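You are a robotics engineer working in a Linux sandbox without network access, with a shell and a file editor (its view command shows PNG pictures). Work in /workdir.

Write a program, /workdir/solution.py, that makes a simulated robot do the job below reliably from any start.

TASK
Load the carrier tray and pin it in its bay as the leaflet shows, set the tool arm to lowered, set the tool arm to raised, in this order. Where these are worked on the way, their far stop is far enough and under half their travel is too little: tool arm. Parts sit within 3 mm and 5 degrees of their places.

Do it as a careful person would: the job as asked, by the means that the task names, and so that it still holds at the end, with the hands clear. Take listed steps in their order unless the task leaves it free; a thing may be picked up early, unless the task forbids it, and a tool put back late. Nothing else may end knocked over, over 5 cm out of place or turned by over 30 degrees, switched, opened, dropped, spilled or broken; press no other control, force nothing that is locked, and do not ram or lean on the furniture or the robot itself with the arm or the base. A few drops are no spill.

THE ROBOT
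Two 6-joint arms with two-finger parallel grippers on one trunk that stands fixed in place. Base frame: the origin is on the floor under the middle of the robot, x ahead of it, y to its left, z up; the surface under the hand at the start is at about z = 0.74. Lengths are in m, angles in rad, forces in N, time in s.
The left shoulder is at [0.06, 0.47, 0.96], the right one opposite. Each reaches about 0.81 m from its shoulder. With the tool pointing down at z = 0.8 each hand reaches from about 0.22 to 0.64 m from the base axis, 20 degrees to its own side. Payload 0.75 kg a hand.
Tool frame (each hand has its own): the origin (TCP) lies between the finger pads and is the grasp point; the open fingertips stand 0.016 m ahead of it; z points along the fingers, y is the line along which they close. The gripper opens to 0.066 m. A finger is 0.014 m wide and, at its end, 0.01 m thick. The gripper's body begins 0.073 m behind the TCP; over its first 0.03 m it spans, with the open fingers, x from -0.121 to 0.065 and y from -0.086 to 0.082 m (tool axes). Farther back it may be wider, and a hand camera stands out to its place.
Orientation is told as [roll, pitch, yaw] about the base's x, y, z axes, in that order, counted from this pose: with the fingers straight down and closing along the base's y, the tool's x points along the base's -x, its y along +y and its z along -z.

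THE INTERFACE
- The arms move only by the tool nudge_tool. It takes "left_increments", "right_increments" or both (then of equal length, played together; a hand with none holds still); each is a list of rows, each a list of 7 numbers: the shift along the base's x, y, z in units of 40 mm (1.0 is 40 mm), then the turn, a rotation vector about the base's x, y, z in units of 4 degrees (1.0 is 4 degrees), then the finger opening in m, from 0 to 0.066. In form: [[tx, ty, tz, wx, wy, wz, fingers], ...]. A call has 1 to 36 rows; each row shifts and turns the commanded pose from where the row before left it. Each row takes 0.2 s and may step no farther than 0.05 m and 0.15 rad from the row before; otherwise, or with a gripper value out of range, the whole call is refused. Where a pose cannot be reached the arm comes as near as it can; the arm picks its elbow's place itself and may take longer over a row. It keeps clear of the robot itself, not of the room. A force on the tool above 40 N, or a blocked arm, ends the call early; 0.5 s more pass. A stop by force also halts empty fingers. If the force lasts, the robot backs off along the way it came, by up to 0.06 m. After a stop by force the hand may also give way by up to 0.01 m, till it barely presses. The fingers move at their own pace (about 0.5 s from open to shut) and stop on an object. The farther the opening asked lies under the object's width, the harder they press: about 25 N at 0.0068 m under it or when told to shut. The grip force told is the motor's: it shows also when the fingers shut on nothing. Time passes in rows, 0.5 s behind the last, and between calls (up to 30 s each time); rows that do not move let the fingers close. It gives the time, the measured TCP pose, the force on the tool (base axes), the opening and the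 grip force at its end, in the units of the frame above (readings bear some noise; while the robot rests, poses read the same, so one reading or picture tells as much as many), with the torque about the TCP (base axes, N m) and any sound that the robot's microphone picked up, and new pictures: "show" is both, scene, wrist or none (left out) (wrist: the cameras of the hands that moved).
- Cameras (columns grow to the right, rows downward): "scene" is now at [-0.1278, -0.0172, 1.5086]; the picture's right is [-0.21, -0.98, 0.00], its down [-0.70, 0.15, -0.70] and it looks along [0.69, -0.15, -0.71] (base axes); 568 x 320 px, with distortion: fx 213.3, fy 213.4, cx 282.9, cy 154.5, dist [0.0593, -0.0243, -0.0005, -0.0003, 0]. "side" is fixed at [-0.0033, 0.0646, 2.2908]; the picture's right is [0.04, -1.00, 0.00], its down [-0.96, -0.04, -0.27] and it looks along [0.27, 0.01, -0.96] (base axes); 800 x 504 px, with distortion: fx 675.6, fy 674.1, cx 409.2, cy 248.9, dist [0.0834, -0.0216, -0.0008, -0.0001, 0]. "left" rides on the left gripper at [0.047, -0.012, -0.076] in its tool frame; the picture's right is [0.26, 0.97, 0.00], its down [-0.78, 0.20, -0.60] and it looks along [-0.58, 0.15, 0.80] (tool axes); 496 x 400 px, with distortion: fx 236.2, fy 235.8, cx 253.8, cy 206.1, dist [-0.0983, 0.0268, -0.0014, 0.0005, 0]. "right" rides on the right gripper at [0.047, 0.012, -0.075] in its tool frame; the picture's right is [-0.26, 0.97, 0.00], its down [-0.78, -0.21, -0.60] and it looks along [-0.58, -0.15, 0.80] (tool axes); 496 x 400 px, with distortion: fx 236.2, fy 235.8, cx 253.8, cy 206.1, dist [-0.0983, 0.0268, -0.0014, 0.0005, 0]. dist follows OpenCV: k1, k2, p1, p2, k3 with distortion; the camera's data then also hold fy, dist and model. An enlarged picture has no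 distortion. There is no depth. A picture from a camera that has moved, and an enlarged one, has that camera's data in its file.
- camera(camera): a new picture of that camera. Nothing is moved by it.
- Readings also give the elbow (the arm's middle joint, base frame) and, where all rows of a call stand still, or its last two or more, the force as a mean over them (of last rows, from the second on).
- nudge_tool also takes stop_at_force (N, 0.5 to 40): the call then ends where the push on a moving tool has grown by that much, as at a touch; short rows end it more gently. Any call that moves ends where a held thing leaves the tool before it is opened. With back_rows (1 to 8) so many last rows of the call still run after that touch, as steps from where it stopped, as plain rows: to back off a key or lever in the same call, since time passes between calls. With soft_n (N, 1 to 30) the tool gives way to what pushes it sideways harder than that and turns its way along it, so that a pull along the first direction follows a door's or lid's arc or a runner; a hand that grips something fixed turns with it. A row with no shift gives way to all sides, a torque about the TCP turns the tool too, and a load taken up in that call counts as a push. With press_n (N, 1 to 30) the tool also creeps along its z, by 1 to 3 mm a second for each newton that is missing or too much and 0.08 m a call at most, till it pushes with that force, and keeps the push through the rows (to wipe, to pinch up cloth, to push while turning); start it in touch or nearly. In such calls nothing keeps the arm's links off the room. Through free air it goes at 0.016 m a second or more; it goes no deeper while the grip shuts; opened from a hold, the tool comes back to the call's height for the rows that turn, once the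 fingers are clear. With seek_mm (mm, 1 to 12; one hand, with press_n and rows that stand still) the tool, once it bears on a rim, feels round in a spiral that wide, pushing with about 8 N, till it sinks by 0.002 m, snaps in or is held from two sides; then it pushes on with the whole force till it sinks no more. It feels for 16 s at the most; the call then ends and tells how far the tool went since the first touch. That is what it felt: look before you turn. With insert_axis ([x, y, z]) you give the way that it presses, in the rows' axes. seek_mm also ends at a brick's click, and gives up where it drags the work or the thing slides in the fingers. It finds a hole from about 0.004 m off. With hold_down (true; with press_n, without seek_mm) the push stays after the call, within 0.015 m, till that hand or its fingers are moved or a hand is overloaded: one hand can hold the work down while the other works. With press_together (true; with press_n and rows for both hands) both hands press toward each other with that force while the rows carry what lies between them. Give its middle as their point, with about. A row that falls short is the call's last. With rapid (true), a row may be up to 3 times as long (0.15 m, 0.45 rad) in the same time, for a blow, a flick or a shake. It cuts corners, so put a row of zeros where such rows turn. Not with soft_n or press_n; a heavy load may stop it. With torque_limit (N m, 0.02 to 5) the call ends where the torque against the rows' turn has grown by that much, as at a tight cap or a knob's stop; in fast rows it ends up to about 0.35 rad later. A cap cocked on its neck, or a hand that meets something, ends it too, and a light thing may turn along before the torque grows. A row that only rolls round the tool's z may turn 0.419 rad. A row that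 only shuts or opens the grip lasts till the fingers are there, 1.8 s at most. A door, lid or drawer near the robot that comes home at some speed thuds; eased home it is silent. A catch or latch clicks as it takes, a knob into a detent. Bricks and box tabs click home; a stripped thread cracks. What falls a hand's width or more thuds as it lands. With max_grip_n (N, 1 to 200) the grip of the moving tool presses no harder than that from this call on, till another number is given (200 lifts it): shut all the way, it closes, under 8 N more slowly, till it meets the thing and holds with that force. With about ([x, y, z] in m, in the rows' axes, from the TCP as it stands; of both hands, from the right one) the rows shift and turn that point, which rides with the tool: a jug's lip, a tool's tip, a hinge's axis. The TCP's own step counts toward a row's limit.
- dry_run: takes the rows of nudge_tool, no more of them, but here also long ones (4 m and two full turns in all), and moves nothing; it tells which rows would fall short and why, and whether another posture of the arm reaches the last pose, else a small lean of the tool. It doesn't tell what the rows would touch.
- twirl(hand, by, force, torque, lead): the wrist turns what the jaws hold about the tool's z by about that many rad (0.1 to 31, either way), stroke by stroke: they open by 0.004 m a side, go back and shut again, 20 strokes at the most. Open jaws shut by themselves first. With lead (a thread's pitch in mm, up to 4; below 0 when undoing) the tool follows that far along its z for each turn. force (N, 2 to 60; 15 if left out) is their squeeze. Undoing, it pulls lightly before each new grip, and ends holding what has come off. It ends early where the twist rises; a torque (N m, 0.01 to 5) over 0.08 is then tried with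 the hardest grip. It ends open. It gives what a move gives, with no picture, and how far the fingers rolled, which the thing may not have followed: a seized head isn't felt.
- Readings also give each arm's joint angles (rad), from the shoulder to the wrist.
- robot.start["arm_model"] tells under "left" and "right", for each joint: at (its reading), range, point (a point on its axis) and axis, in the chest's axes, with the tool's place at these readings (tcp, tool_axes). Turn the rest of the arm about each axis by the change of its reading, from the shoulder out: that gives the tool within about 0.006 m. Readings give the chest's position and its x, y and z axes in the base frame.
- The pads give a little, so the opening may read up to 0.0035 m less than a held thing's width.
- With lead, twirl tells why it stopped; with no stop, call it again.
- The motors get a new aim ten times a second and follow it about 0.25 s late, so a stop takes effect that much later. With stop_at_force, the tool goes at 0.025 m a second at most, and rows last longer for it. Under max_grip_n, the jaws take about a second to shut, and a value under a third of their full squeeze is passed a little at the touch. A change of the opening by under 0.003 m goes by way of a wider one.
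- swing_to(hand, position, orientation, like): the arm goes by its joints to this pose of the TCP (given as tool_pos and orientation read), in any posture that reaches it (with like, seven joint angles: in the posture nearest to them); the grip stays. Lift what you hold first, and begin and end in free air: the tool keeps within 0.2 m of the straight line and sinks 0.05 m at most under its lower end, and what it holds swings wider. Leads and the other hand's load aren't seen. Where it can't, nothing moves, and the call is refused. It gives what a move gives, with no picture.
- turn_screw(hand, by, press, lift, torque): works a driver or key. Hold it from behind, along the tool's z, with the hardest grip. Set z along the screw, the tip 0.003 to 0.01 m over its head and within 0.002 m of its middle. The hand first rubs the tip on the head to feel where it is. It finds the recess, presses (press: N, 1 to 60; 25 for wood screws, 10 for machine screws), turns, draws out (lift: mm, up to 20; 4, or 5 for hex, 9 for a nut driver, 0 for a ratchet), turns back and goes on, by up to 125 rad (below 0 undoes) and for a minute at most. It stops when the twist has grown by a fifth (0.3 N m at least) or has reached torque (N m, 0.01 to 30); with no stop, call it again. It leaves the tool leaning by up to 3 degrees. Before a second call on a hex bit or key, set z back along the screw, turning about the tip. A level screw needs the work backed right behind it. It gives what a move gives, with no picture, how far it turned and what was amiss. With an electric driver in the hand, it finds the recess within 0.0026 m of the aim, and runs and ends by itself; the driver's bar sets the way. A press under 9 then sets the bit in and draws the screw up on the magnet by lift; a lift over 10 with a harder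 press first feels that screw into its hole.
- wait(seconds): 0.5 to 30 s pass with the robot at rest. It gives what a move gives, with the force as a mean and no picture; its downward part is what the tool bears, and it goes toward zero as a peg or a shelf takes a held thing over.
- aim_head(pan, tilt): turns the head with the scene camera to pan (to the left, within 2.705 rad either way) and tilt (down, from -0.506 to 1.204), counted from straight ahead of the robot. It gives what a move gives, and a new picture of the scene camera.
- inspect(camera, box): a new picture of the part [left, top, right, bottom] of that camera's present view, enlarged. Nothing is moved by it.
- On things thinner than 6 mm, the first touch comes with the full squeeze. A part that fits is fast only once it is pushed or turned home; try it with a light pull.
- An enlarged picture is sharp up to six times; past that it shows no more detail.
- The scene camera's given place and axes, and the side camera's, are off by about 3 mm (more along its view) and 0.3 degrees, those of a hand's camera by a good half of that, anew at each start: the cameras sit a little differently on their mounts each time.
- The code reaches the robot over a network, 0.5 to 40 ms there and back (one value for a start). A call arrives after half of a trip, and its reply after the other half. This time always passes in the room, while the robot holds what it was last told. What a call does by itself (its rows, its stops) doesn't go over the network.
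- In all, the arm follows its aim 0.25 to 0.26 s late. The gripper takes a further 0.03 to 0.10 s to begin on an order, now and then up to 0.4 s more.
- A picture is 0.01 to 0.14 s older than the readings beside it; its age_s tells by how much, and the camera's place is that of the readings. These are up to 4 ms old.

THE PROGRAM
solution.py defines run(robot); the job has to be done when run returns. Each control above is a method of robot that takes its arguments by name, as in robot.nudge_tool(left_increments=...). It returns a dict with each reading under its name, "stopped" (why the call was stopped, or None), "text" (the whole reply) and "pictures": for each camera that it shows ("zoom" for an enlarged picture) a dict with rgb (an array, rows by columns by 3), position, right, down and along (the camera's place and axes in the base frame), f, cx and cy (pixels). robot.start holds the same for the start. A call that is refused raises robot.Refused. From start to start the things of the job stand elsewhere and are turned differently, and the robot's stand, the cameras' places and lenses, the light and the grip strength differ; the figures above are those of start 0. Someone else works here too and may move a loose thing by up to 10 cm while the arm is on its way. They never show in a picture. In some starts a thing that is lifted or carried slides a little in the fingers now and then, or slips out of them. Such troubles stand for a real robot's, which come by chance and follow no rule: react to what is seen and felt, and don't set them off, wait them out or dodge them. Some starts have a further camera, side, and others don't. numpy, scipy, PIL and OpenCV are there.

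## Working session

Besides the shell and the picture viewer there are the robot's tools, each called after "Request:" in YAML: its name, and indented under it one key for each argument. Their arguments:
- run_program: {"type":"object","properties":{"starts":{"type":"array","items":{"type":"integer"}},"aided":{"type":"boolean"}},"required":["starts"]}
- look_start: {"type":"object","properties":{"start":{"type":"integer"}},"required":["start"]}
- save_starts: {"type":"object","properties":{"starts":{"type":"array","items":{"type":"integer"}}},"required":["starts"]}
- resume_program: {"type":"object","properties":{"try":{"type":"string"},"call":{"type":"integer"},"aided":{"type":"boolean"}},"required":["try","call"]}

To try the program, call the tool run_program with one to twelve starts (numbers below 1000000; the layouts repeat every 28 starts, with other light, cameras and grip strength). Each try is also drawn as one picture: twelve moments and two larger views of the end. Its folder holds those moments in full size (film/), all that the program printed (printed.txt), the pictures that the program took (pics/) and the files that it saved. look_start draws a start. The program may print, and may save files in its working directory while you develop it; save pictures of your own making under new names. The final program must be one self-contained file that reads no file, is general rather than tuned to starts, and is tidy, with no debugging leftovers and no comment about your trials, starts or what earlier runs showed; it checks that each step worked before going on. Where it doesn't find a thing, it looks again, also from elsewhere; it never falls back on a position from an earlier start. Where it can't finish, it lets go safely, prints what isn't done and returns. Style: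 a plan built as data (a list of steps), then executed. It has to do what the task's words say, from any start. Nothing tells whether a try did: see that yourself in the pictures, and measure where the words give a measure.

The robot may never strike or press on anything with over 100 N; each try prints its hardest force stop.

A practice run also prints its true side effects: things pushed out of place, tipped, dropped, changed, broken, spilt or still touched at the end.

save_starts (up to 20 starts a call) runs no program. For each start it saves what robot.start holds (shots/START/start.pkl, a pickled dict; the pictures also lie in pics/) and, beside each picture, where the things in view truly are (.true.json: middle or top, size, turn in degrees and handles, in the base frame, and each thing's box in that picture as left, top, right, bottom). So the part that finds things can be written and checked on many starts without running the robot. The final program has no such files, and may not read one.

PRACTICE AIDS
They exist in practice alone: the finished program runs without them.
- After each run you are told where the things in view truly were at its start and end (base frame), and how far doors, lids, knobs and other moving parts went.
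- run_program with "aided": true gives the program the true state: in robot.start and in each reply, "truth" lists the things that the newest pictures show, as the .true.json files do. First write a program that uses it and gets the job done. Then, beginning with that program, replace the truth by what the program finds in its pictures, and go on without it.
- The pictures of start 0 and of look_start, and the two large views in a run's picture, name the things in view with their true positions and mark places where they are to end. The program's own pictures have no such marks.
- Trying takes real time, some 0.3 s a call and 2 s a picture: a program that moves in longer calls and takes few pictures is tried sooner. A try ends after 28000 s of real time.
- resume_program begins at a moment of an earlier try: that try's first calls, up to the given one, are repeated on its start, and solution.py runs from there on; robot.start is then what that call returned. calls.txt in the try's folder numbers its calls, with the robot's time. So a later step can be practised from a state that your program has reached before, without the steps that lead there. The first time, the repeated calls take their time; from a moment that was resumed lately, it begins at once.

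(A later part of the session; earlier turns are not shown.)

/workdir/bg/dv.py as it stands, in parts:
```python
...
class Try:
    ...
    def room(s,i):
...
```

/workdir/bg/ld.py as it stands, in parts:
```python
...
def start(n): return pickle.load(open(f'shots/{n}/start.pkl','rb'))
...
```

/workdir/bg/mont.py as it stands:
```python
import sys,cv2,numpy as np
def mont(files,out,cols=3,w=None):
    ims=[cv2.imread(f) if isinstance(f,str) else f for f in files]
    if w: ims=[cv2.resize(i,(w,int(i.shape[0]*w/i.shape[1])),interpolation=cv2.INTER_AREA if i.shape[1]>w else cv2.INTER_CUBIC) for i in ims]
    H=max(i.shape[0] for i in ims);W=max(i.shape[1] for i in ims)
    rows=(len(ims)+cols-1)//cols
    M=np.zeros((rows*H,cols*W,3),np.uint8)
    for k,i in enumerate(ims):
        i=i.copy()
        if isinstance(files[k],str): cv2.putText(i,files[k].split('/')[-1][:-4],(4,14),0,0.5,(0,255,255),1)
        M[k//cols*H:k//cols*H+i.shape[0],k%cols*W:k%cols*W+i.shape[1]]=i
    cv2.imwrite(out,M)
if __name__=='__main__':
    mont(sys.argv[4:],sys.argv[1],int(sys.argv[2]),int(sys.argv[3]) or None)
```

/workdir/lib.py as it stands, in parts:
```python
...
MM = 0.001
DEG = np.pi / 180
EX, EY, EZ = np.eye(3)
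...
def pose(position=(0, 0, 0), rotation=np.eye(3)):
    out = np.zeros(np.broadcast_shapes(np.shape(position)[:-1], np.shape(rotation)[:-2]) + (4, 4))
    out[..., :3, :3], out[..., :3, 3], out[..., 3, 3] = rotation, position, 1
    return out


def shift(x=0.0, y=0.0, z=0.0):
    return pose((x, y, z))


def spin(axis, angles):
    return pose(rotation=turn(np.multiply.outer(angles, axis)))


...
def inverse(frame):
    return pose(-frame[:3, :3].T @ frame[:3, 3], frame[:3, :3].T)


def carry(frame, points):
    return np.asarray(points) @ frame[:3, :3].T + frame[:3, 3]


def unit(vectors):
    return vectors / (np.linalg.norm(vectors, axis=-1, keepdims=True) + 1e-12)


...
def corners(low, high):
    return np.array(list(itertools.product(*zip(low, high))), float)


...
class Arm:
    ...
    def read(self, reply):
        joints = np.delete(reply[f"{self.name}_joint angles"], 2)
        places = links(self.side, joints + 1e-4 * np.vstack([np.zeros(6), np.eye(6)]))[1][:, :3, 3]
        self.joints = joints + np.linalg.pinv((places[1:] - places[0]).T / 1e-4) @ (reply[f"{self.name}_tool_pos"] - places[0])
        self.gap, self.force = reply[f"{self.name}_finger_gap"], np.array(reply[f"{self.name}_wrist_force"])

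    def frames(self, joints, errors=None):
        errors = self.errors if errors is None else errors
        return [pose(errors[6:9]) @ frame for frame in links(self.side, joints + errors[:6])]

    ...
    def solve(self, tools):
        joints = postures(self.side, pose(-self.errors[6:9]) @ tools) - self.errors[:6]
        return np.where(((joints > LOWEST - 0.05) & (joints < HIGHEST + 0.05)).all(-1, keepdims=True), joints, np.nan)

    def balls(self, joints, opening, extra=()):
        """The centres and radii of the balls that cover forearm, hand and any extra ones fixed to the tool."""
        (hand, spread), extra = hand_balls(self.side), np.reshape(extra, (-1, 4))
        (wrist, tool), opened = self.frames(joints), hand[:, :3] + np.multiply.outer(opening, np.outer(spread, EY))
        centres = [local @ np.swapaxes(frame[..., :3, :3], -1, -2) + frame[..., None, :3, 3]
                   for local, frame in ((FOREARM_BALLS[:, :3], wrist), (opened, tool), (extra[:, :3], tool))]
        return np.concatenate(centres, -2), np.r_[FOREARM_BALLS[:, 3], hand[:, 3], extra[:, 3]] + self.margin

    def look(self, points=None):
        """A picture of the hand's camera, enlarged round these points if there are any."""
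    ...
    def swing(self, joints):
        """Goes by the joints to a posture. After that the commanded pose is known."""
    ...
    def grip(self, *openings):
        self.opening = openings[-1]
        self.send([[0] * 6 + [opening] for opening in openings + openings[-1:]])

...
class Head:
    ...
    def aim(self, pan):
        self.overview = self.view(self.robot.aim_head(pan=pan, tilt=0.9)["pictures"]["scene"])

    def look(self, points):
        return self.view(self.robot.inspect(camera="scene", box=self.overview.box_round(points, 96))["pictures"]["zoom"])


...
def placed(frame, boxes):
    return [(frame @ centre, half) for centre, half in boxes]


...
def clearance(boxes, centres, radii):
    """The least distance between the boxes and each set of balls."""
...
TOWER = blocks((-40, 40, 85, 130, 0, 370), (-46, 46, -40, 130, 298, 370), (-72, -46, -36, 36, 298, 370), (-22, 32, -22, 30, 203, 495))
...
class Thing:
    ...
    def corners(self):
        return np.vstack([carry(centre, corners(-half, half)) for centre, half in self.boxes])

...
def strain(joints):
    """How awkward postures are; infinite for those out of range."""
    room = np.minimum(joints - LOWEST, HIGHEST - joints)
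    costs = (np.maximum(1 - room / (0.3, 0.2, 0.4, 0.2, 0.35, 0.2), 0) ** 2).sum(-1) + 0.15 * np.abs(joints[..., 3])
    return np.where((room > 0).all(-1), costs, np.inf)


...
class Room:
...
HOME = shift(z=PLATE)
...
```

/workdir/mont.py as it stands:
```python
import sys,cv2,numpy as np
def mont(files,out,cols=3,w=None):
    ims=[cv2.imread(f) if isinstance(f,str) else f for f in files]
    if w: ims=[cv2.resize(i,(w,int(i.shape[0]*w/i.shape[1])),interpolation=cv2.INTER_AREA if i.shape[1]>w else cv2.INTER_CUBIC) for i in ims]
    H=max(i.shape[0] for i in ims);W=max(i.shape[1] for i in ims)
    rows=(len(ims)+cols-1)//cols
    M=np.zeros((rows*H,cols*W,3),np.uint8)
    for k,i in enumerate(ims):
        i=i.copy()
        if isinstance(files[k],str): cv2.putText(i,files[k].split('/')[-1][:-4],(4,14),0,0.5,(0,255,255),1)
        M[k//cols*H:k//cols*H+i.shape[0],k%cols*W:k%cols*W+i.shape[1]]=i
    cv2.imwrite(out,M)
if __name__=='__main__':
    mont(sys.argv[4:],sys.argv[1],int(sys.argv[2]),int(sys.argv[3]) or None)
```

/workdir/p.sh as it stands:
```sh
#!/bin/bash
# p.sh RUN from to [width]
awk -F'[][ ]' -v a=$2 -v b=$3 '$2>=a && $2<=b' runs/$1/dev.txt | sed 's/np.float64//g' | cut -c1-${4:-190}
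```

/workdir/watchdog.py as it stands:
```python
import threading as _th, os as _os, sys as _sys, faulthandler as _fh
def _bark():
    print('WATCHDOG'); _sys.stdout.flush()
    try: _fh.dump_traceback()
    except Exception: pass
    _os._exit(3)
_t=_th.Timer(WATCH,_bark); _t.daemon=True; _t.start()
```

```bash
cd /workdir; grep -n "STEP slide" runs/024_start4023/dev.txt runs/024_start2030/dev.txt; ./p.sh 024_start4023 338 375 200 | grep -v parts | head -70; rm -f pics/m.png
```

```text
runs/024_start4023/dev.txt:258:[305 961s] STEP slide the tray home 6
runs/024_start4023/dev.txt:279:[333 1003s] STEP slide the tray home 5
runs/024_start4023/dev.txt:299:[360 1043s] STEP slide the tray home 4
runs/024_start2030/dev.txt:276:[321 1065s] STEP slide the tray home 6
runs/024_start2030/dev.txt:297:[348 1107s] STEP slide the tray home 5
[338 1011s]     tray 0.73 0.35 moved [-0.7 -0.2 0.2|-0.1 -0.0 0.1]
[339 1012s]     go miss [ 0.3 -0.2 -0.6] [ 0. -0. -0.] F [-9.1 11.7  1.9]
[340 1013s]   grip 0.0 gap 29.5
[341 1015s]     hold 0.73 0.3 moved [0.1 0.1 0.4|0.2 -0.0 0.1] vs grasp [-0.4 -0.4 1.0|0.1 -0.1 0.1]
[342 1016s]     go miss [1.5 0.1 0.5] [ 0.2 -0.3  0.4] F [ 5.8 -8.9 -5. ]
[343 1018s]     hold 0.75 0.3 moved [-0.4 0.0 0.7|0.4 0.1 0.2] vs grasp [-0.7 -0.4 1.7|0.4 -0.0 0.3]
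[344 1021s]     hold 0.74 0.29 moved [-0.2 -0.1 0.0|0.0 0.2 0.1] vs grasp [-0.9 -0.5 1.7|0.5 0.2 0.3]
[345 1022s]     go miss [-1.9 -0.5  0.5] [ 0.2 -0.2  0.6] F [-20.3  20.4   4.6]
[346 1024s]     hold 0.72 0.27 moved [-0.4 0.2 -0.1|0.0 0.2 0.2] vs grasp [-1.2 -0.3 1.6|0.5 0.4 0.5]
[347 1026s] STOPPED stopped in row 4 (left hand): the force on the tool passed its limit at 40 N (the readings are from after the stop); the commanded pose is now the measured one
[347 1026s] TROUBLE the left arm was stopped: stopped in row 4 (left hand): the force on the tool passed its limit at 40 N (the readings are from after the stop); the commanded pose is now the measure
[350 1028s]     go miss [-0.3  0.  -0.1] [ 0.2 -0.2  0.1] F [-1.3 -0.8  3.1]
[352 1030s]   grip 0.046 gap 46.0
[353 1031s]     go miss [-1.7 -0.9  0.6] [-0.1 -0.  -0.3] F [  7.4 -13.2  -3.9]
[353 1031s] STEP survey the bench 6
[357 1041s]   tray [485.6 -0.3 750.0|0.0 0.0 -88.8] in bay [0.3 -15.5 10.0|0.0 0.0 1.3]
[360 1043s] STEP slide the tray home 4
[363 1050s]     tray 0.75 0.38 moved [-0.3 0.1 0.1|0.4 0.4 -0.0]
[364 1051s]     go miss [-0.3 -0.6 -0.7] [ 0.1 -0.  -0.2] F [-8.7 11.8  1.7]
[365 1052s]     tray 0.72 0.35 moved [-0.2 -0.4 -0.1|-0.2 -0.1 0.1]
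[366 1053s]     go miss [-0.3  0.4 -0.9] [ 0.1 -0.2 -0.1] F [-9.8 12.3  1.8]
[367 1054s]   grip 0.0 gap 29.4
[368 1056s]     hold 0.76 0.3 moved [-0.3 -0.6 0.8|0.3 -0.1 0.2] vs grasp [-0.2 -0.3 1.2|0.1 -0.2 0.2]
[369 1057s]     go miss [0.1 0.6 0.7] [ 0.1 -0.3  0.3] F [  7.3 -11.8  -3.2]
[370 1059s]     hold 0.74 0.29 moved [-0.2 -0.0 0.1|0.0 0.0 0.1] vs grasp [-0.4 -0.4 1.3|0.2 -0.2 0.3]
[371 1061s]     hold 0.75 0.3 moved [-0.0 -0.0 0.1|0.1 0.1 0.0] vs grasp [-0.4 -0.4 1.4|0.3 -0.0 0.3]
[372 1063s]     go miss [-2.1 -0.2  1.1] [ 0.3 -0.   0.5] F [-17.6  19.2   4.4]
[373 1064s]     hold 0.73 0.27 moved [0.0 0.0 0.0|0.0 0.1 -0.0] vs grasp [-0.4 -0.4 1.4|0.3 0.0 0.3]
[374 1066s] STOPPED stopped in row 4 (left hand): the force on the tool passed its limit at 40 N (the readings are from after the stop); the commanded pose is now the measured one
[374 1066s] TROUBLE the left arm was stopped: stopped in row 4 (left hand): the force on the tool passed its limit at 40 N (the readings are from after the stop); the commanded pose is now the measure
[374 1066s] END
```

View /workdir/runs/024_start4023/film.png

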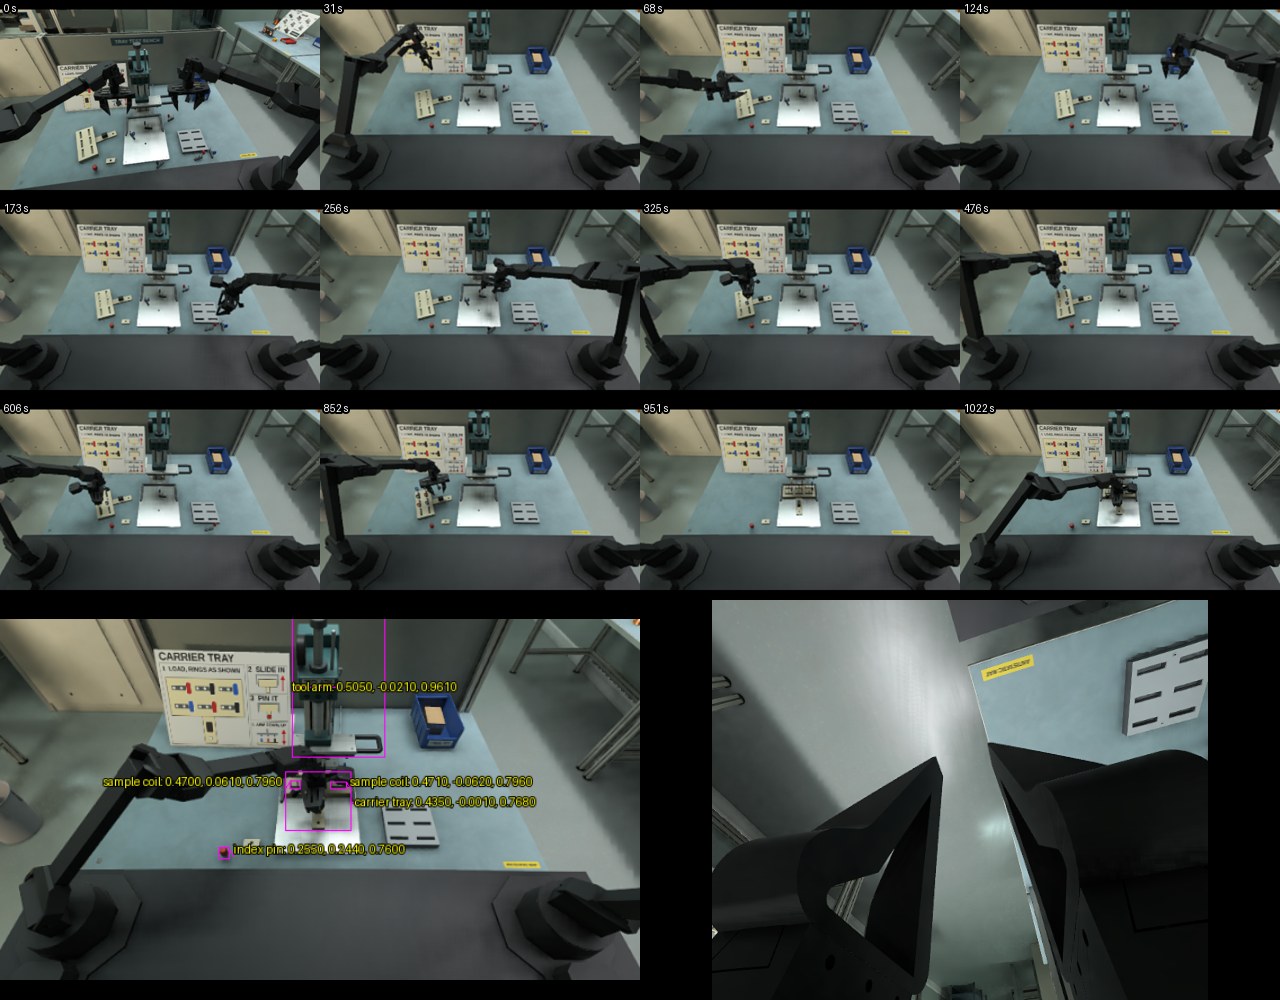

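```bash
cd /workdir; ./p.sh 024_start4023 305 333 200 | grep -v parts | head -24;  ./p.sh 024_start2030 321 372 200 | grep -v parts | head -44; cat > t3.py <<'EOF'
from dv import *
import sys
for run in sys.argv[1:]:
    T=Try(run)
    L=[l for l in open(f'runs/{run}/dev.txt') if 'STEP slide' in l]; i0=int(L[0][1:].split()[0])
    i=[k for k in sorted(T.views) if k>i0 and any(a['load']=='tray' for a in T.views[k]['arms'])][3]
    R=T.room(i); arm=[a for a in R.arms if a.load][0]
    H=R.bay.frame@HOME; tool=H@inverse(arm.hold); j=arm.solve(tool)
    c,r=arm.balls(j,arm.gap)
    g=np.array([clearance(R.tool_arm.boxes+placed(R.bay.frame,TOWER),c[k:k+1],r[k]) for k in range(len(r))])
    k=g.argmin()
    print(run,arm.name,'tool in tray',inverse(arm.hold)[:3,:3].round(1).tolist(),'gap',g[k]*1e3,'ball',carry(inverse(tool),c[k])*1e3,r[k],'in bay',carry(inverse(R.bay.frame),c[k])*1e3)
EOF
python3 t3.py 024_start4023 024_start2030 024_start3013 024_start8003 023_start2 023_start8 023_start9 023_start10 022_start3 022_start18
```

```text
[305 961s] STEP slide the tray home 6
[308 967s]     tray 0.72 0.41 moved [0.2 -0.4 -0.2|0.4 0.4 -0.0]
[309 967s]     go miss [ 0.6 -0.5  0.3] [-0.3 -0.1 -0. ] F [-5.1 11.3  1.8]
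[310 969s]     tray 0.79 0.34 moved [-0.6 0.2 0.3|-0.0 0.1 0.2]
[311 969s]     go miss [ 0.7 -0.4  0.4] [-0.3 -0.1 -0.2] F [-4.1 11.9  1.5]
[312 970s]   grip 0.0 gap 29.3
[313 972s]     hold 0.8 0.32 moved [0.7 0.1 0.5|0.1 -0.2 0.1] vs grasp [-0.7 -0.3 -0.4|-0.0 -0.1 0.1]
[314 973s]     go miss [-0.2  0.2  0.6] [ 0.2 -0.1  0. ] F [  4.7 -13.3  -6.7]
[315 975s]     hold 0.8 0.29 moved [0.1 0.0 -0.0|-0.0 -0.1 -0.0] vs grasp [-0.6 -0.3 -0.4|-0.0 -0.2 0.1]
[316 977s]     go miss [-0.6 -1.2  0.7] [ 0.1  0.1 -0.2] F [-8.8 14.1  3.4]
[317 979s]     hold 0.79 0.26 moved [-0.1 0.2 0.2|0.2 0.0 0.1] vs grasp [-0.8 -0.2 -0.3|0.1 -0.1 0.2]
[318 982s]     go miss [-2.7 -1.1  1.2] [0.2 0.1 0.5] F [-18.   21.2   3.3]
[319 983s]     hold 0.73 0.28 moved [0.0 -0.1 0.2|0.2 0.2 0.0] vs grasp [-0.7 -0.2 -0.1|0.3 0.1 0.2]
[320 985s] STOPPED stopped in row 4 (left hand): the force on the tool passed its limit at 40 N (the readings are from after the stop); the commanded pose is now the measured one
[320 985s] TROUBLE the left arm was stopped: stopped in row 4 (left hand): the force on the tool passed its limit at 40 N (the readings are from after the stop); the commanded pose is now the measured
[323 987s]     go miss [-0.2  0.2  0.2] [ 0.2 -0.1 -0.1] F [ 0.5 -0.3 -3.1]
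[325 989s]   grip 0.046 gap 45.7
[326 990s]     go miss [-3.2 -0.8 -1.3] [ 0.5  0.  -0.4] F [  8.3 -15.4  -4.5]
[326 990s] STEP survey the bench 6
[330 999s]   tray [485.1 -0.0 750.0|0.0 0.0 -88.9] in bay [0.1 -16.0 10.0|0.0 0.0 1.2]
[333 1003s] STEP slide the tray home 5
[321 1065s] STEP slide the tray home 6
[323 1069s]     tray 0.75 0.41 moved [0.1 -0.6 2.8|-0.0 -0.2 0.1]
[324 1070s]     go miss [0.5 0.2 0.5] [-0.  -0.2  0.3] F [-5.4  9.5  1.9]
[325 1071s]     tray 0.79 0.36 moved [-0.4 -0.3 0.2|-0.1 0.0 0.1]
[326 1072s]     go miss [0.7 0.3 0.1] [ 0.3  0.1 -0.3] F [-5.  10.   1.7]
[327 1073s]   grip 0.0 gap 29.7
[328 1075s]     hold 0.82 0.32 moved [0.7 0.2 0.3|0.1 -0.3 -0.2] vs grasp [0.0 0.0 0.5|0.2 -0.6 0.1]
[329 1076s]     go miss [-0.1 -0.6  0.9] [ 0.   0.  -0.1] F [ 0.5 -1.5 -4.7]
[330 1078s]     hold 0.81 0.32 moved [0.1 0.0 0.1|0.0 -0.2 -0.0] vs grasp [0.1 0.0 0.6|0.2 -0.7 0.1]
[331 1080s]     go miss [-1.8 -1.3  0.7] [-0.2  0.1 -0.2] F [-10.5  11.2   1.1]
[332 1082s]     hold 0.81 0.28 moved [-0.1 0.1 0.1|0.2 -0.0 0.1] vs grasp [-0.0 0.1 0.7|0.4 -0.7 0.3]
[333 1085s]     go miss [-1.2 -1.4  0.7] [-0.1  0.2 -0.2] F [-13.7  14.1   1.8]
[334 1087s]     hold 0.77 0.28 moved [-0.1 -0.0 0.1|0.1 -0.1 0.1] vs grasp [-0.1 0.1 0.8|0.5 -0.8 0.4]
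[335 1089s] STOPPED stopped in row 5 (left hand): the force on the tool passed its limit at 43 N (the readings are from after the stop); the commanded pose is now the measured one
[335 1089s] TROUBLE the left arm was stopped: stopped in row 5 (left hand): the force on the tool passed its limit at 43 N (the readings are from after the stop); the commanded pose is now the measure
[338 1091s]     go miss [-0.2 -0.2  1.8] [-0.  -0.2  0. ] F [-0.5 -1.5 10.3]
[340 1094s]   grip 0.046 gap 45.8
[341 1096s]     go miss [-1.6  0.4 -3.1] [ 0.1  0.4 -0.5] F [ 11.3 -11.8  -3.9]
[341 1096s] STEP survey the bench 6
[345 1104s]   tray [546.2 45.2 750.0|0.0 0.0 -89.2] in bay [0.5 -8.9 10.0|0.0 0.0 1.1]
[348 1107s] STEP slide the tray home 5
[351 1113s]     tray 0.65 0.23 moved [0.0 -0.1 3.9|0.1 0.1 0.2]
[352 1114s]     go miss [-1.4  0.9 -1.9] [0.3 0.3 0.1] F [-9.1 10.6  1.1]
[353 1115s]     tray 0.72 0.29 moved [-0.1 0.1 -0.6|-0.3 0.0 0.0]
[354 1116s]     go miss [-0.9 -0.3 -0.8] [0.  0.2 0.1] F [-10.6  11.2   1.6]
[355 1117s]   grip 0.0 gap 17.6
[356 1118s]     hold 0.78 0.27 moved [0.2 0.3 -0.6|-0.0 -0.3 -0.0] vs grasp [0.2 1.1 0.8|0.2 -0.4 0.0]
[357 1119s]     go miss [ 1.5 -0.3  0.5] [-0.2 -0.1  0.6] F [ 12.2 -12.8  -4.2]
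[358 1121s]     hold 0.75 0.27 moved [-0.4 -0.1 -0.7|-0.4 -0.1 0.3] vs grasp [-0.3 1.0 0.0|-0.2 -0.4 0.3]
[359 1122s]     hold 0.76 0.27 moved [-0.0 -0.0 -0.1|-0.1 -0.1 -0.0] vs grasp [-0.3 1.0 -0.1|-0.3 -0.5 0.3]
[360 1124s]     hold 0.77 0.27 moved [-0.0 0.0 0.1|0.1 -0.1 0.0] vs grasp [-0.3 1.0 -0.0|-0.1 -0.6 0.3]
[361 1126s]     go miss [-7.  -1.4  0.3] [0.1 0.6 0.1] F [-20.7  19.4   7. ]
[363 1128s]   grip 0.036 gap 36.3
[364 1129s]     go miss [0.  0.7 0.3] [-0.3 -0.1 -0.1] F [  9.8 -12.   -2.9]
[364 1129s] STEP survey the bench 6
[368 1137s]   tray [553.7 44.2 750.0|-0.0 -0.0 -90.4] in bay [1.5 -1.4 10.0|0.0 0.0 -0.2]
[371 1140s] STEP pin the tray 6
[371 1141s]   hop pin left final 1.9 from [340.5 266.3 737.9|0.4 -0.6 -0.5] to [412.1 45.2 741.0|-0.0 -0.0 -90.4] lean 30 w 0.02 gc 0.2
024_start4023 left tool in tray [[-1.0, 0.0, -0.0], [0.0, 1.0, -0.0], [0.0, -0.0, -1.0]] gap 26.54317355155945 ball [-11.  68. -90.] 0.009000000000000001 in bay [ 11.93 -28.63 130.29]
024_start2030 left tool in tray [[-1.0, 0.0, -0.0], [0.0, 1.0, -0.0], [0.0, -0.0, -1.0]] gap 27.330856382846832 ball [-11.  68. -90.] 0.009000000000000001 in bay [ 12.42 -28.3  129.37]
024_start3013 right tool in tray [[-1.0, -0.0, 0.0], [-0.0, 1.0, 0.0], [-0.0, 0.0, -1.0]] gap 26.519897937774658 ball [-11.  68. -90.] 0.009000000000000001 in bay [ 10.8  -29.48 129.8 ]
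024_start8003 right tool in tray [[-1.0, 0.0, 0.0], [0.0, 1.0, 0.0], [-0.0, 0.0, -1.0]] gap 25.40919518470764 ball [-11.  68. -90.] 0.009000000000000001 in bay [ 11.51 -28.95 129.91]
023_start2 right tool in tray [[-1.0, 0.0, -0.0], [0.0, 1.0, -0.0], [0.0, -0.0, -1.0]] gap 27.679506301879883 ball [-11.  68. -90.] 0.009000000000000001 in bay [ 11.29 -28.88 128.29]
023_start8 left tool in tray [[-1.0, 0.0, 0.2], [0.0, 1.0, -0.0], [-0.2, -0.0, -1.0]] gap 28.382767140865322 ball [   0.    0. -152.] 0.035 in bay [-28.38 -95.22 190.78]
023_start9 left tool in tray [[-1.0, 0.0, -0.0], [0.0, 1.0, -0.0], [0.0, -0.0, -1.0]] gap 25.274298697710037 ball [-11.  68. -90.] 0.009000000000000001 in bay [ 11.34 -27.18 129.86]
023_start10 left tool in tray [[-1.0, 0.0, 0.2], [0.0, 1.0, -0.0], [-0.2, -0.0, -1.0]] gap 29.519639521837234 ball [-11.  68. -90.] 0.009000000000000001 in bay [ -5.88 -27.84 130.48]
022_start3 right tool in tray [[-1.0, 0.0, 0.0], [0.0, 1.0, 0.0], [-0.0, 0.0, -1.0]] gap 25.34900939464569 ball [-11.  68. -90.] 0.009000000000000001 in bay [ 10.48 -29.66 130.9 ]
022_start18 left tool in tray [[-1.0, 0.0, 0.2], [0.0, 1.0, -0.0], [-0.2, -0.0, -1.0]] gap 27.630146741867062 ball [  -0.    0. -152.] 0.035 in bay [-27.16 -96.2  188.72]
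```

```bash
cd /workdir; ls runs/024_start4023/film; cat > t4.py <<'EOF'
from dv import *
import sys
T=Try(sys.argv[1]); last=None
for i,(n,k,r) in enumerate(T.log):
    if isinstance(r,dict) and r.get('truth'):
        tr=r['truth']; tr=tr if isinstance(tr,list) else sum(tr.values(),[])
        for t in tr:
            if t['name']==sys.argv[2]:
                c=(np.round(t['centre'],4).tolist(),t.get('yaw'))
                if c!=last: print(i,n,c)
                last=c
EOF
python3 t4.py 024_start4023 "tool arm"; python3 t4.py 024_start4023 "carrier tray" | tail -12;  python3 t4.py 024_start2030 "tool arm";  python3 t4.py 024_start2030 "carrier tray" | tail -8
```

```text
00_0s.png
01_31s.png
02_68s.png
03_124s.png
04_173s.png
05_256s.png
06_325s.png
07_476s.png
08_606s.png
09_852s.png
10_951s.png
11_1022s.png
0 start ([0.505, -0.021, 0.981], None)
258 nudge_tool ([0.505, -0.021, 0.962], None)
319 nudge_tool ([0.505, -0.021, 0.961], None)
341 nudge_tool ([0.435, 0.0, 0.768], -90.0)
343 camera ([0.435, 0.001, 0.768], -90.0)
344 nudge_tool ([0.436, 0.0, 0.768], -90.0)
346 nudge_tool ([0.435, -0.001, 0.769], -89.0)
347 wait ([0.435, -0.001, 0.768], -89.0)
350 nudge_tool ([0.434, -0.001, 0.769], -89.0)
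351 nudge_tool ([0.435, -0.001, 0.768], -89.0)
366 nudge_tool ([0.434, -0.001, 0.768], -89.0)
368 nudge_tool ([0.434, 0.001, 0.768], -90.0)
370 camera ([0.434, 0.001, 0.769], -90.0)
371 nudge_tool ([0.436, 0.0, 0.769], -90.0)
373 nudge_tool ([0.435, -0.001, 0.768], -89.0)
0 start ([0.555, 0.029, 0.981], None)
82 nudge_tool ([0.555, 0.029, 0.98], None)
83 nudge_tool ([0.555, 0.029, 0.976], None)
84 nudge_tool ([0.555, 0.029, 0.974], None)
85 nudge_tool ([0.555, 0.029, 0.972], None)
334 nudge_tool ([0.555, 0.029, 0.971], None)
417 nudge_tool ([0.555, 0.029, 0.961], None)
418 nudge_tool ([0.555, 0.029, 0.911], None)
419 nudge_tool ([0.555, 0.029, 0.901], None)
422 nudge_tool ([0.555, 0.029, 0.961], None)
423 nudge_tool ([0.555, 0.029, 0.968], None)
424 nudge_tool ([0.555, 0.029, 0.977], None)
425 nudge_tool ([0.555, 0.029, 0.981], None)
328 nudge_tool ([0.367, 0.049, 0.769], -90.0)
330 nudge_tool ([0.429, 0.049, 0.769], -90.0)
332 nudge_tool ([0.487, 0.049, 0.769], -90.0)
334 nudge_tool ([0.492, 0.049, 0.769], -89.0)
335 wait ([0.492, 0.049, 0.768], -89.0)
356 nudge_tool ([0.491, 0.05, 0.768], -89.0)
360 nudge_tool ([0.499, 0.049, 0.768], -90.0)
392 nudge_tool ([0.498, 0.05, 0.768], -90.0)
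```

```bash
cd /workdir; ./p.sh 024_start4023 250 266 200 | grep -v parts | head -24;  ./p.sh 024_start2030 72 90 200 | grep -v parts | head -30; cat > t5.py <<'EOF'
from dv import *
import sys
T=Try(sys.argv[1])
for i in eval(sys.argv[2]):
    k=max(v for v in T.views if v<=i); R=T.room(k)
    n,kw,r=T.log[i]
    for arm in R.arms:
        if f'{arm.name}_increments' not in kw: continue
        arm.read(r); c,rad=arm.balls(arm.joints,arm.gap)
        B=R.tool_arm.boxes+placed(R.bay.frame,TOWER)
        g=np.array([clearance(B,c[k:k+1],rad[k]) for k in range(len(rad))]); k=g.argmin()
        print(i,arm.name,len(kw[f'{arm.name}_increments']),'gap',round(g[k]*1e3,1),'ball',k,carry(inverse(arm.tool),c[k])*1e3,rad[k],'in bay',carry(inverse(R.bay.frame),c[k])*1e3,'F',arm.force,'elbow',carry(inverse(R.bay.frame),r[f'{arm.name}_elbow'])*1e3, 'j',arm.joints)
EOF
python3 t5.py 024_start4023 "range(252,264)"; python3 t5.py 024_start2030 "range(76,90)"
```

```text
[250 859s]     hold 0.81 0.85 moved [-0.2 -0.1 0.1|-0.3 0.2 0.0] vs grasp [-0.2 -1.1 -1.7|-0.2 0.3 -0.3]
[251 860s]     go miss [-0.4  0.4 -0.9] [ 0.   0.2 -0.2] F [-3.1  8.2  2.1]
[252 861s]     go miss [0.1 0.6 0.4] [0.3 0.  0.1] F [-5.6 11.6  4.8]
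[254 862s]   grip 0.022 gap 21.9
[255 863s]     go miss [ 0.9 -0.7  1.4] [-0.3 -0.1  0.1] F [ 0.2  1.4 -5. ]
[255 863s] STEP load coil 6 6
[255 865s]   hop black coil left final 1.9 from [410.8 41.5 750.0|0.0 0.0 120.0] to [393.6 342.5 752.3|-0.3 -0.5 18.8] lean 0 w 0.0065 gc 0.33
[259 874s]     go miss [-0.2 -3.9  7.7] [-0.2 -0.2 -0.8] F [-0.9 -2.6  7.9]
[260 876s]     measure black coil 0.75 1.0 moved [0.0 -0.1 3.4|-1.1 -0.3 -0.3]
[261 877s]     go miss [-1.7  0.8 -1.5] [ 0.5  0.3 -0.2] F [ 2.1 -2.2  2. ]
[262 877s]     approach miss [ 1.   1.8 -2. ] joints [-1.8  5.  -2.5 -5.3  4.   2.1]
[263 879s]     approach miss [-0.2  0.9 -1.5] joints [-0.8  2.   1.5 -0.   0.1  1.1]
[264 879s]   grip 0.0 gap 5.4
[265 880s]     go miss [-1.9  1.6 -8.2] [ 0.8  0.7 -0.6] F [-3.5  1.4 -6.9]
[266 882s]     hold 0.79 0.68 moved [0.1 0.1 -1.3|0.4 0.2 0.2] vs grasp [-0.4 0.6 0.4|0.4 0.2 0.0]
[72 312s]     hold 0.81 0.78 moved [0.0 -0.2 -0.0|-0.2 -0.0 -0.0] vs grasp [-0.2 0.3 0.3|0.0 0.1 0.6]
[72 312s]     tray 0.7 0.14 moved [0.3 0.1 -0.2|-0.0 -0.0 0.0] load in tray [-61.3 21.4 28.0|-0.3 0.1 -0.2]
[73 313s]     go miss [-0.4  0.5  0.5] [-0.1 -0.1  0.1] F [-0.1  0.2  3.2]
[74 314s]     go miss [ 0.5 -0.3  1.9] [-0.  -0.1 -0.1] F [-1.2  0.2  6.7]
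[76 316s]   grip 0.022 gap 22.5
[77 317s]     go miss [-0.9 -0.2 -1.1] [0.1 0.2 0.2] F [10.8  0.6 -2.8]
[78 318s]     tray 0.81 0.17 moved [-0.4 -0.2 -0.0|-0.1 -0.0 0.0]
[78 322s]     measure red coil 0.8 0.83 moved [-0.1 -0.2 1.2|0.6 -0.6 -0.4]
[78 322s] STEP load coil 2 6
[78 328s]   hop black coil left final 2.6 from [474.7 73.7 748.6|0.8 -0.1 -70.8] to [547.2 357.9 751.3|-0.2 0.3 -82.4] lean 30 w 0.0065 gc 0.67
[81 340s]     go miss [-0.6 -0.6 -0.7] [-0.   0.2 -0. ] F [-8.  11.5  1.8]
[82 342s]     measure black coil 0.81 1.0 moved [0.1 -0.8 1.6|-0.5 -0.1 -0.5]
[83 343s]     go miss [-2.1 -4.   5.4] [-0.6 -0.7  0.3] F [-13.2  11.    6.5]
[84 343s]     approach miss [-3.3 -4.5  0.9] joints [ 8.4  1.8 -7.6  4.6  4.1 14.9]
[85 344s]     approach miss [ 0.4 -1.1  2.4] joints [ 1.3 -4.5  1.9 -4.4 -3.8  4.9]
[86 345s]     approach miss [-0.7 -1.   0.1] joints [ 1.7 -1.6  2.9 -0.5 -4.3  0.9]
[87 346s]   grip 0.0 gap 5.7
[88 347s]     go miss [ 0.9  3.7 -4.4] [ 0.8  0.7 -0.5] F [-1.4  0.7 -5.2]
[89 348s]     hold 0.87 0.82 moved [0.9 0.9 -0.8|0.7 -0.2 0.1] vs grasp [-0.3 1.6 -0.9|0.7 0.0 0.3]
252 left 2 gap 62.7 ball 53 [-103.  -14. -104.] 0.009000000000000001 in bay [-40.98 -97.25 216.12] F [-0.5  0.4 -1.8] elbow [-218.14 -335.07  360.  ] j [ 1.17  0.9   1.19 -0.83  1.24  1.99]
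253 left 9 gap 62.6 ball 53 [-103.  -14. -104.] 0.009000000000000001 in bay [-41.02 -97.04 216.53] F [-0.1  1.3 -1.2] elbow [-215.74 -336.27  359.9 ] j [ 1.17  0.9   1.19 -0.83  1.24  1.99]
254 left 9 gap 88.3 ball 55 [-109.  -14. -116.] 0.009000000000000001 in bay [ -18.84 -133.08  269.77] F [ 0.2  1.4 -5. ] elbow [-219.2  -355.77  371.3 ] j [ 1.24  0.85  1.13 -0.79  1.35  1.96]
255 left 36 gap 51.6 ball 46 [ 11.  68. -80.] 0.009000000000000001 in bay [ -2.49 -86.92 210.64] F [-8.3 10.1 -0.4] elbow [-283.09 -305.99  420.8 ] j [ 0.94  0.66  1.21 -0.02  1.23 -1.72]
256 left 5 gap 20.1 ball 46 [ 11.  68. -80.] 0.009000000000000001 in bay [ -4.37 -55.86 203.01] F [-10.6  12.3   0. ] elbow [-278.93 -287.88  402.6 ] j [ 0.89  0.74  1.1  -0.02  1.26 -1.77]
258 left 6 gap 20.5 ball 47 [ 11.  68. -90.] 0.009000000000000001 in bay [ -1.73 -56.33 191.18] F [-0.9 -2.6  7.9] elbow [-275.34 -282.78  395.8 ] j [ 0.89  0.76  1.13 -0.    1.18 -1.77]
260 left 9 gap 31.2 ball 60 [   0.    0. -204.] 0.037 in bay [ -55.09 -102.32  271.72] F [ 2.1 -2.2  2. ] elbow [-268.24 -281.46  384.3 ] j [ 0.9   0.81  1.17 -0.02  1.12 -1.75]
261 left 7 gap 30.2 ball 60 [   0.    0. -204.] 0.037 in bay [ -56.09 -100.79  271.27] F [-1.4  1.2  2.7] elbow [-266.54 -282.06  384.8 ] j [ 0.9   0.81  1.17 -0.03  1.12 -1.74]
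262 left 7 gap 30.7 ball 60 [   0.    0. -204.] 0.037 in bay [ -56.26 -101.57  271.76] F [ 0.5 -0.6  3.2] elbow [-269.94 -283.67  385.2 ] j [ 0.9   0.8   1.17 -0.02  1.11 -1.75]
263 left 3 gap 30.9 ball 60 [   0.   -0. -204.] 0.037 in bay [ -56.48 -101.6   271.53] F [ 2.7 -3.2  6.5] elbow [-269.94 -283.67  385.2 ] j [ 0.9   0.8   1.17 -0.02  1.11 -1.75]
76 left 9 gap 264.5 ball 45 [ 11. -68. -90.] 0.009000000000000001 in bay [-345.28  -20.15  208.91] F [10.8  0.6 -2.8] elbow [-421.79 -306.79  461.6 ] j [ 0.01  0.47  1.61 -0.02  0.82  0.1 ]
78 left 36 gap 29.5 ball 55 [-109.  -14. -116.] 0.009000000000000001 in bay [  4.99 -66.03 269.67] F [-6.  10.4  1.4] elbow [-206.79 -352.73  380.7 ] j [ 0.99  0.82  1.07 -0.53  1.17  1.46]
80 left 6 gap 21.6 ball 53 [-103.  -14. -104.] 0.009000000000000001 in bay [ -3.66 -52.6  235.12] F [-8.  11.5  1.8] elbow [-205.03 -342.22  375.1 ] j [ 0.96  0.85  1.09 -0.54  1.11  1.46]
82 left 8 gap 11.6 ball 53 [-103.  -14. -104.] 0.009000000000000001 in bay [ -6.63 -42.59 219.51] F [-13.2  11.    6.5] elbow [-204.05 -338.42  364.7 ] j [ 0.94  0.89  1.08 -0.55  1.06  1.47]
83 left 6 gap 10.0 ball 53 [-103.  -14. -104.] 0.009000000000000001 in bay [ -6.17 -42.09 214.53] F [-17.8  14.4   4.8] elbow [-205.15 -337.62  361.  ] j [ 0.94  0.9   1.07 -0.54  1.06  1.47]
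84 left 7 gap 8.2 ball 53 [-103.  -14. -104.] 0.009000000000000001 in bay [ -8.44 -39.23 216.28] F [-9.3  5.1  6.3] elbow [-208.17 -335.03  361.2 ] j [ 0.93  0.89  1.08 -0.55  1.05  1.46]
85 left 7 gap 7.5 ball 53 [-103.  -14. -104.] 0.009000000000000001 in bay [ -8.08 -39.52 213.75] F [-13.9  11.7   5.5] elbow [-207.07 -335.03  363.3 ] j [ 0.93  0.89  1.08 -0.54  1.05  1.45]
86 left 3 gap 7.4 ball 53 [-103.  -14. -104.] 0.009000000000000001 in bay [ -7.97 -39.38 213.87] F [-12.6   7.5   6.8] elbow [-207.07 -335.03  363.3 ] j [ 0.93  0.89  1.08 -0.54  1.05  1.45]
87 left 6 gap 5.8 ball 53 [-103.  -14. -104.] 0.009000000000000001 in bay [ -9.37 -36.76 228.95] F [-1.4  0.7 -5.2] elbow [-206.86 -337.23  369.9 ] j [ 0.93  0.87  1.08 -0.52  1.09  1.41]
89 left 36 gap 142.5 ball 45 [ 11. -68. -90.] 0.009000000000000001 in bay [-220.58  -55.67  191.02] F [-8.2  2.   1. ] elbow [-362.97 -333.63  473.6 ] j [ 0.33  0.41  1.81 -0.44  0.52  0.76]
```

```bash
cd /workdir; cat > t6.py <<'EOF'
from dv import *
import sys
np.set_printoptions(precision=0,suppress=True,linewidth=200)
T=Try(sys.argv[1])
for i,dz in eval(sys.argv[2]):
    k=max(v for v in T.views if v<=i); R=T.room(k)
    n,kw,r=T.log[i]; arm=R.arms[0]; arm.read(r)
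    F=inverse(arm.tool)@R.bay.frame@shift(z=-dz*MM)
    print(i,'gap',arm.gap,'bay',R.bay.frame[:3,3]*1e3); 
    for z in (202.5,229):
        y=-36 if z<210 else -26
        print('  edge',z,[ (carry(F,np.array([x,y,z])*MM)*1e3).round().tolist() for x in ((-72,-40,-20,0,20,40,102) if z<210 else (-37,0,37))])
print([t for t in T.start['truth'] if t['name']=='tool arm'] if isinstance(T.start['truth'],list) else T.start['truth'].keys())
EOF
python3 t6.py 024_start4023 "[(256,0),(258,19)]"; python3 t6.py 024_start2030 "[(80,0),(82,1),(83,5),(84,7),(85,9)]"; python3 - <<'EOF'
import cv2
im=cv2.imread('/workdir/runs/024_start4023/film/09_852s.png'); print(im.shape)
a=cv2.resize(im[20:200,150:400],None,fx=4,fy=4,interpolation=cv2.INTER_CUBIC)
a=(255*(a/255.)**.6).astype('uint8')
cv2.imwrite('/workdir/pics/m.png',a)
EOF
```

```text
256 gap 0.0219 bay [501.   0. 740.]
  edge 202.5 [[62.0, 19.0, -79.0], [46.0, 47.0, -79.0], [36.0, 64.0, -80.0], [26.0, 82.0, -80.0], [16.0, 99.0, -80.0], [6.0, 116.0, -80.0], [-24.0, 170.0, -81.0]]
  edge 229 [[53.0, 54.0, -106.0], [35.0, 86.0, -106.0], [16.0, 118.0, -107.0]]
258 gap 0.0219 bay [501.   0. 740.]
  edge 202.5 [[64.0, 17.0, -83.0], [48.0, 45.0, -83.0], [38.0, 62.0, -83.0], [28.0, 80.0, -82.0], [18.0, 97.0, -82.0], [8.0, 114.0, -82.0], [-23.0, 168.0, -81.0]]
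  edge 229 [[55.0, 53.0, -110.0], [36.0, 85.0, -109.0], [18.0, 117.0, -109.0]]
[{'name': 'tool arm', 'centre': [0.505, -0.021, 0.981], 'handles': [[0.505, -0.169, 0.938]], 'moves': 'slides', 'axis': [0.0, 0.0, -1.0], 'now': 0.0, 'shut_open': [0.0, 0.08]}]
80 gap 0.0225 bay [555.  46. 740.]
  edge 202.5 [[-120.0, 45.0, -57.0], [-111.0, 15.0, -62.0], [-105.0, -4.0, -65.0], [-99.0, -23.0, -68.0], [-93.0, -42.0, -72.0], [-87.0, -60.0, -75.0], [-70.0, -119.0, -85.0]]
  edge 229 [[-131.0, 9.0, -81.0], [-121.0, -26.0, -87.0], [-110.0, -61.0, -92.0]]
82 gap 0.0225 bay [555.  46. 740.]
  edge 202.5 [[-119.0, 46.0, -76.0], [-109.0, 16.0, -80.0], [-103.0, -3.0, -83.0], [-97.0, -22.0, -86.0], [-91.0, -41.0, -89.0], [-86.0, -60.0, -92.0], [-67.0, -118.0, -101.0]]
  edge 229 [[-130.0, 9.0, -99.0], [-119.0, -26.0, -104.0], [-108.0, -61.0, -110.0]]
83 gap 0.0225 bay [555.  46. 740.]
  edge 202.5 [[-119.0, 47.0, -77.0], [-110.0, 16.0, -81.0], [-104.0, -3.0, -84.0], [-98.0, -21.0, -87.0], [-92.0, -40.0, -90.0], [-86.0, -59.0, -93.0], [-67.0, -118.0, -102.0]]
  edge 229 [[-130.0, 10.0, -100.0], [-119.0, -25.0, -105.0], [-108.0, -60.0, -111.0]]
84 gap 0.0225 bay [555.  46. 740.]
  edge 202.5 [[-113.0, 46.0, -75.0], [-104.0, 15.0, -80.0], [-99.0, -4.0, -83.0], [-93.0, -23.0, -86.0], [-87.0, -42.0, -89.0], [-81.0, -61.0, -92.0], [-64.0, -119.0, -101.0]]
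  edge 229 [[-125.0, 9.0, -98.0], [-114.0, -26.0, -104.0], [-104.0, -61.0, -109.0]]
85 gap 0.0225 bay [555.  46. 740.]
  edge 202.5 [[-114.0, 46.0, -75.0], [-105.0, 15.0, -80.0], [-99.0, -4.0, -83.0], [-94.0, -22.0, -86.0], [-88.0, -41.0, -89.0], [-82.0, -60.0, -92.0], [-65.0, -119.0, -101.0]]
  edge 229 [[-125.0, 9.0, -99.0], [-115.0, -26.0, -104.0], [-104.0, -61.0, -110.0]]
[{'name': 'tool arm', 'centre': [0.555, 0.029, 0.981], 'handles': [[0.555, -0.119, 0.938]], 'moves': 'slides', 'axis': [0.0, 0.0, -1.0], 'now': 0.0, 'shut_open': [0.0, 0.08]}]
(400, 640, 3)
```

View /workdir/pics/m.png

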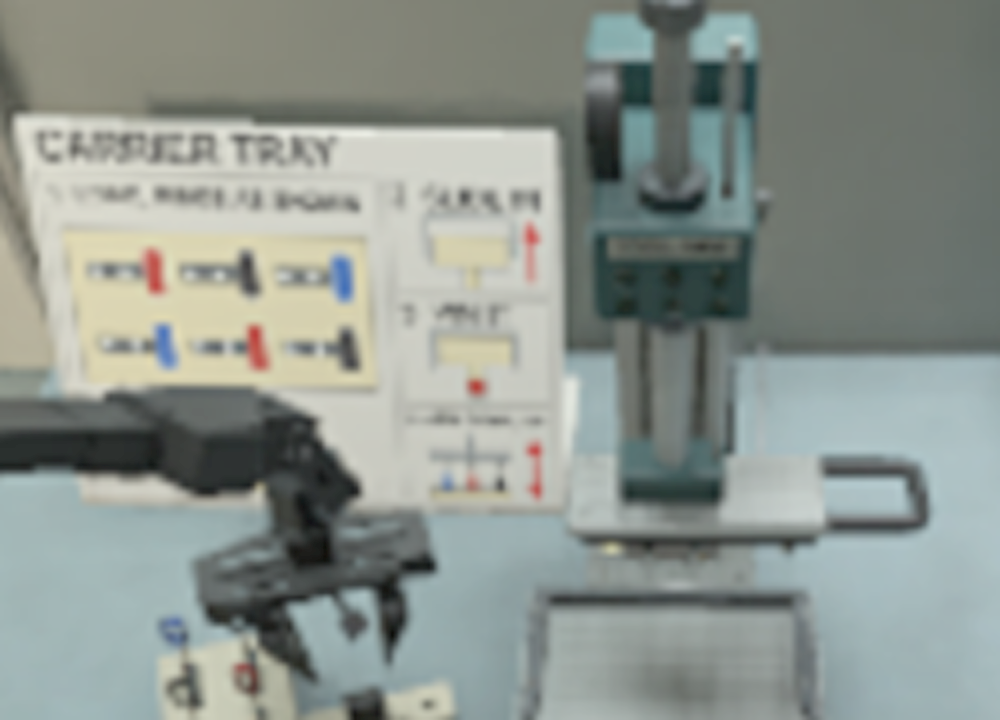

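```bash
cd /workdir; cat > exp_hand.py <<'EOF'

def run(robot):
    import pickle
    room=Room(robot); out=[]
    for arm in room.arms: arm.swing(arm.parked)
    room.head.aim(0.0); eye=room.head.told[:3,3]
    arm=room.arms[0]
    for name,axis in (('z',EZ),('-z',-EZ),('y',EY),('-y',-EY),('x',EX),('-x',-EX)):
        best=(9,None)
        for P in itertools.product((0.25,0.32,0.4),(0.1,0.2,0.3,0.4),(1.05,1.15,1.25,1.35)):
            P=np.array(P); s=unit(eye-P)
            R0=Rotation.align_vectors([s],[axis])[0].as_matrix()
            tools=pose(P)@spin(s,np.arange(0,360,15)*DEG)@pose(rotation=R0)@shift(z=0.09)
            j=arm.solve(tools); c=strain(j)+np.linalg.norm(eye-P)
            k=np.argmin(c)
            if c[k]<best[0] and tools[k][2,3]>0.98: best=(c[k],j[k],P)
        if best[1] is None: print(name,'none'); continue
        try: arm.swing(best[1])
        except Exception as e: print(name,e); continue
        for o in (0.022,0.066) if name in('-z','x','-x') else (0.022,):
            arm.grip(o,o,o)
            v=room.head.look(best[2]+corners((-.07,)*3,(.07,)*3))
            out.append((name,dict(rgb=v.rgb,f=v.focal[0],cx=v.centre[0],cy=v.centre[1]),v.frame,arm.tool,arm.frames(arm.joints)[0],arm.gap))
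    pickle.dump(out,open('hand.pk','wb'))
EOF
(echo "WATCH=300"; cat watchdog.py lib.py exp_hand.py) > solution.py; python3 -m py_compile solution.py
```

```text
(no output)
```

Request:
run_program:
  starts: [0]
  aided: true

```text
start 0: the program ran to its end; ended at 38 s after 27 calls; force stops 0; side effects: none; picture: runs/025_start0/film.png
truly, at the start (base frame, m): carrier tray middle [0.461, 0.252, 0.758], turned 53.0 degrees; sample coil middle [0.231, -0.066, 0.773], turned -58.0 degrees; sample coil middle [0.468, -0.073, 0.783], turned -144.0 degrees; sample coil middle [0.447, -0.013, 0.783], turned -119.0 degrees; sample coil middle [0.353, 0.065, 0.783], turned -164.0 degrees; sample coil middle [0.35, -0.423, 0.773], turned -104.0 degrees; sample coil middle [0.36, -0.013, 0.783], turned 82.0 degrees; index pin middle [0.282, 0.123, 0.76], turned -147.0 degrees; tool arm middle [0.505, -0.021, 0.981], slid to 0.0 (shut 0.0, open 0.08); fourth feeler middle [0.483, 0.041, 0.913], slid to -0.0 (shut 0.0, open 0.007)
truly, at the end (base frame, m): carrier tray middle [0.461, 0.252, 0.758], turned 53.0 degrees; sample coil middle [0.231, -0.066, 0.773], turned -58.0 degrees; sample coil middle [0.468, -0.073, 0.783], turned -144.0 degrees; sample coil middle [0.447, -0.013, 0.783], turned -119.0 degrees; sample coil middle [0.353, 0.065, 0.783], turned -164.0 degrees; sample coil middle [0.35, -0.423, 0.773], turned -104.0 degrees; sample coil middle [0.36, -0.013, 0.783], turned 82.0 degrees; index pin middle [0.282, 0.123, 0.76], turned -147.0 degrees; tool arm middle [0.505, -0.021, 0.981], slid to 0.0 (shut 0.0, open 0.08)
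truly, parts that move: tool arm slides from 0 (shut) to 80 (open) mm: 0 at the start, 0 to 0 on the way, 0 at the end; fourth feeler slides from 0 (shut) to 7 (open) mm: -0 at the start, -0 to -0 on the way, -0 at the end; fifth feeler slides from 0 (shut) to 7 (open) mm: -0 at the start, -0 to -0 on the way, -0 at the end; sixth feeler slides from 0 (shut) to 7 (open) mm: -0 at the start, -0 to -0 on the way, -0 at the end
```

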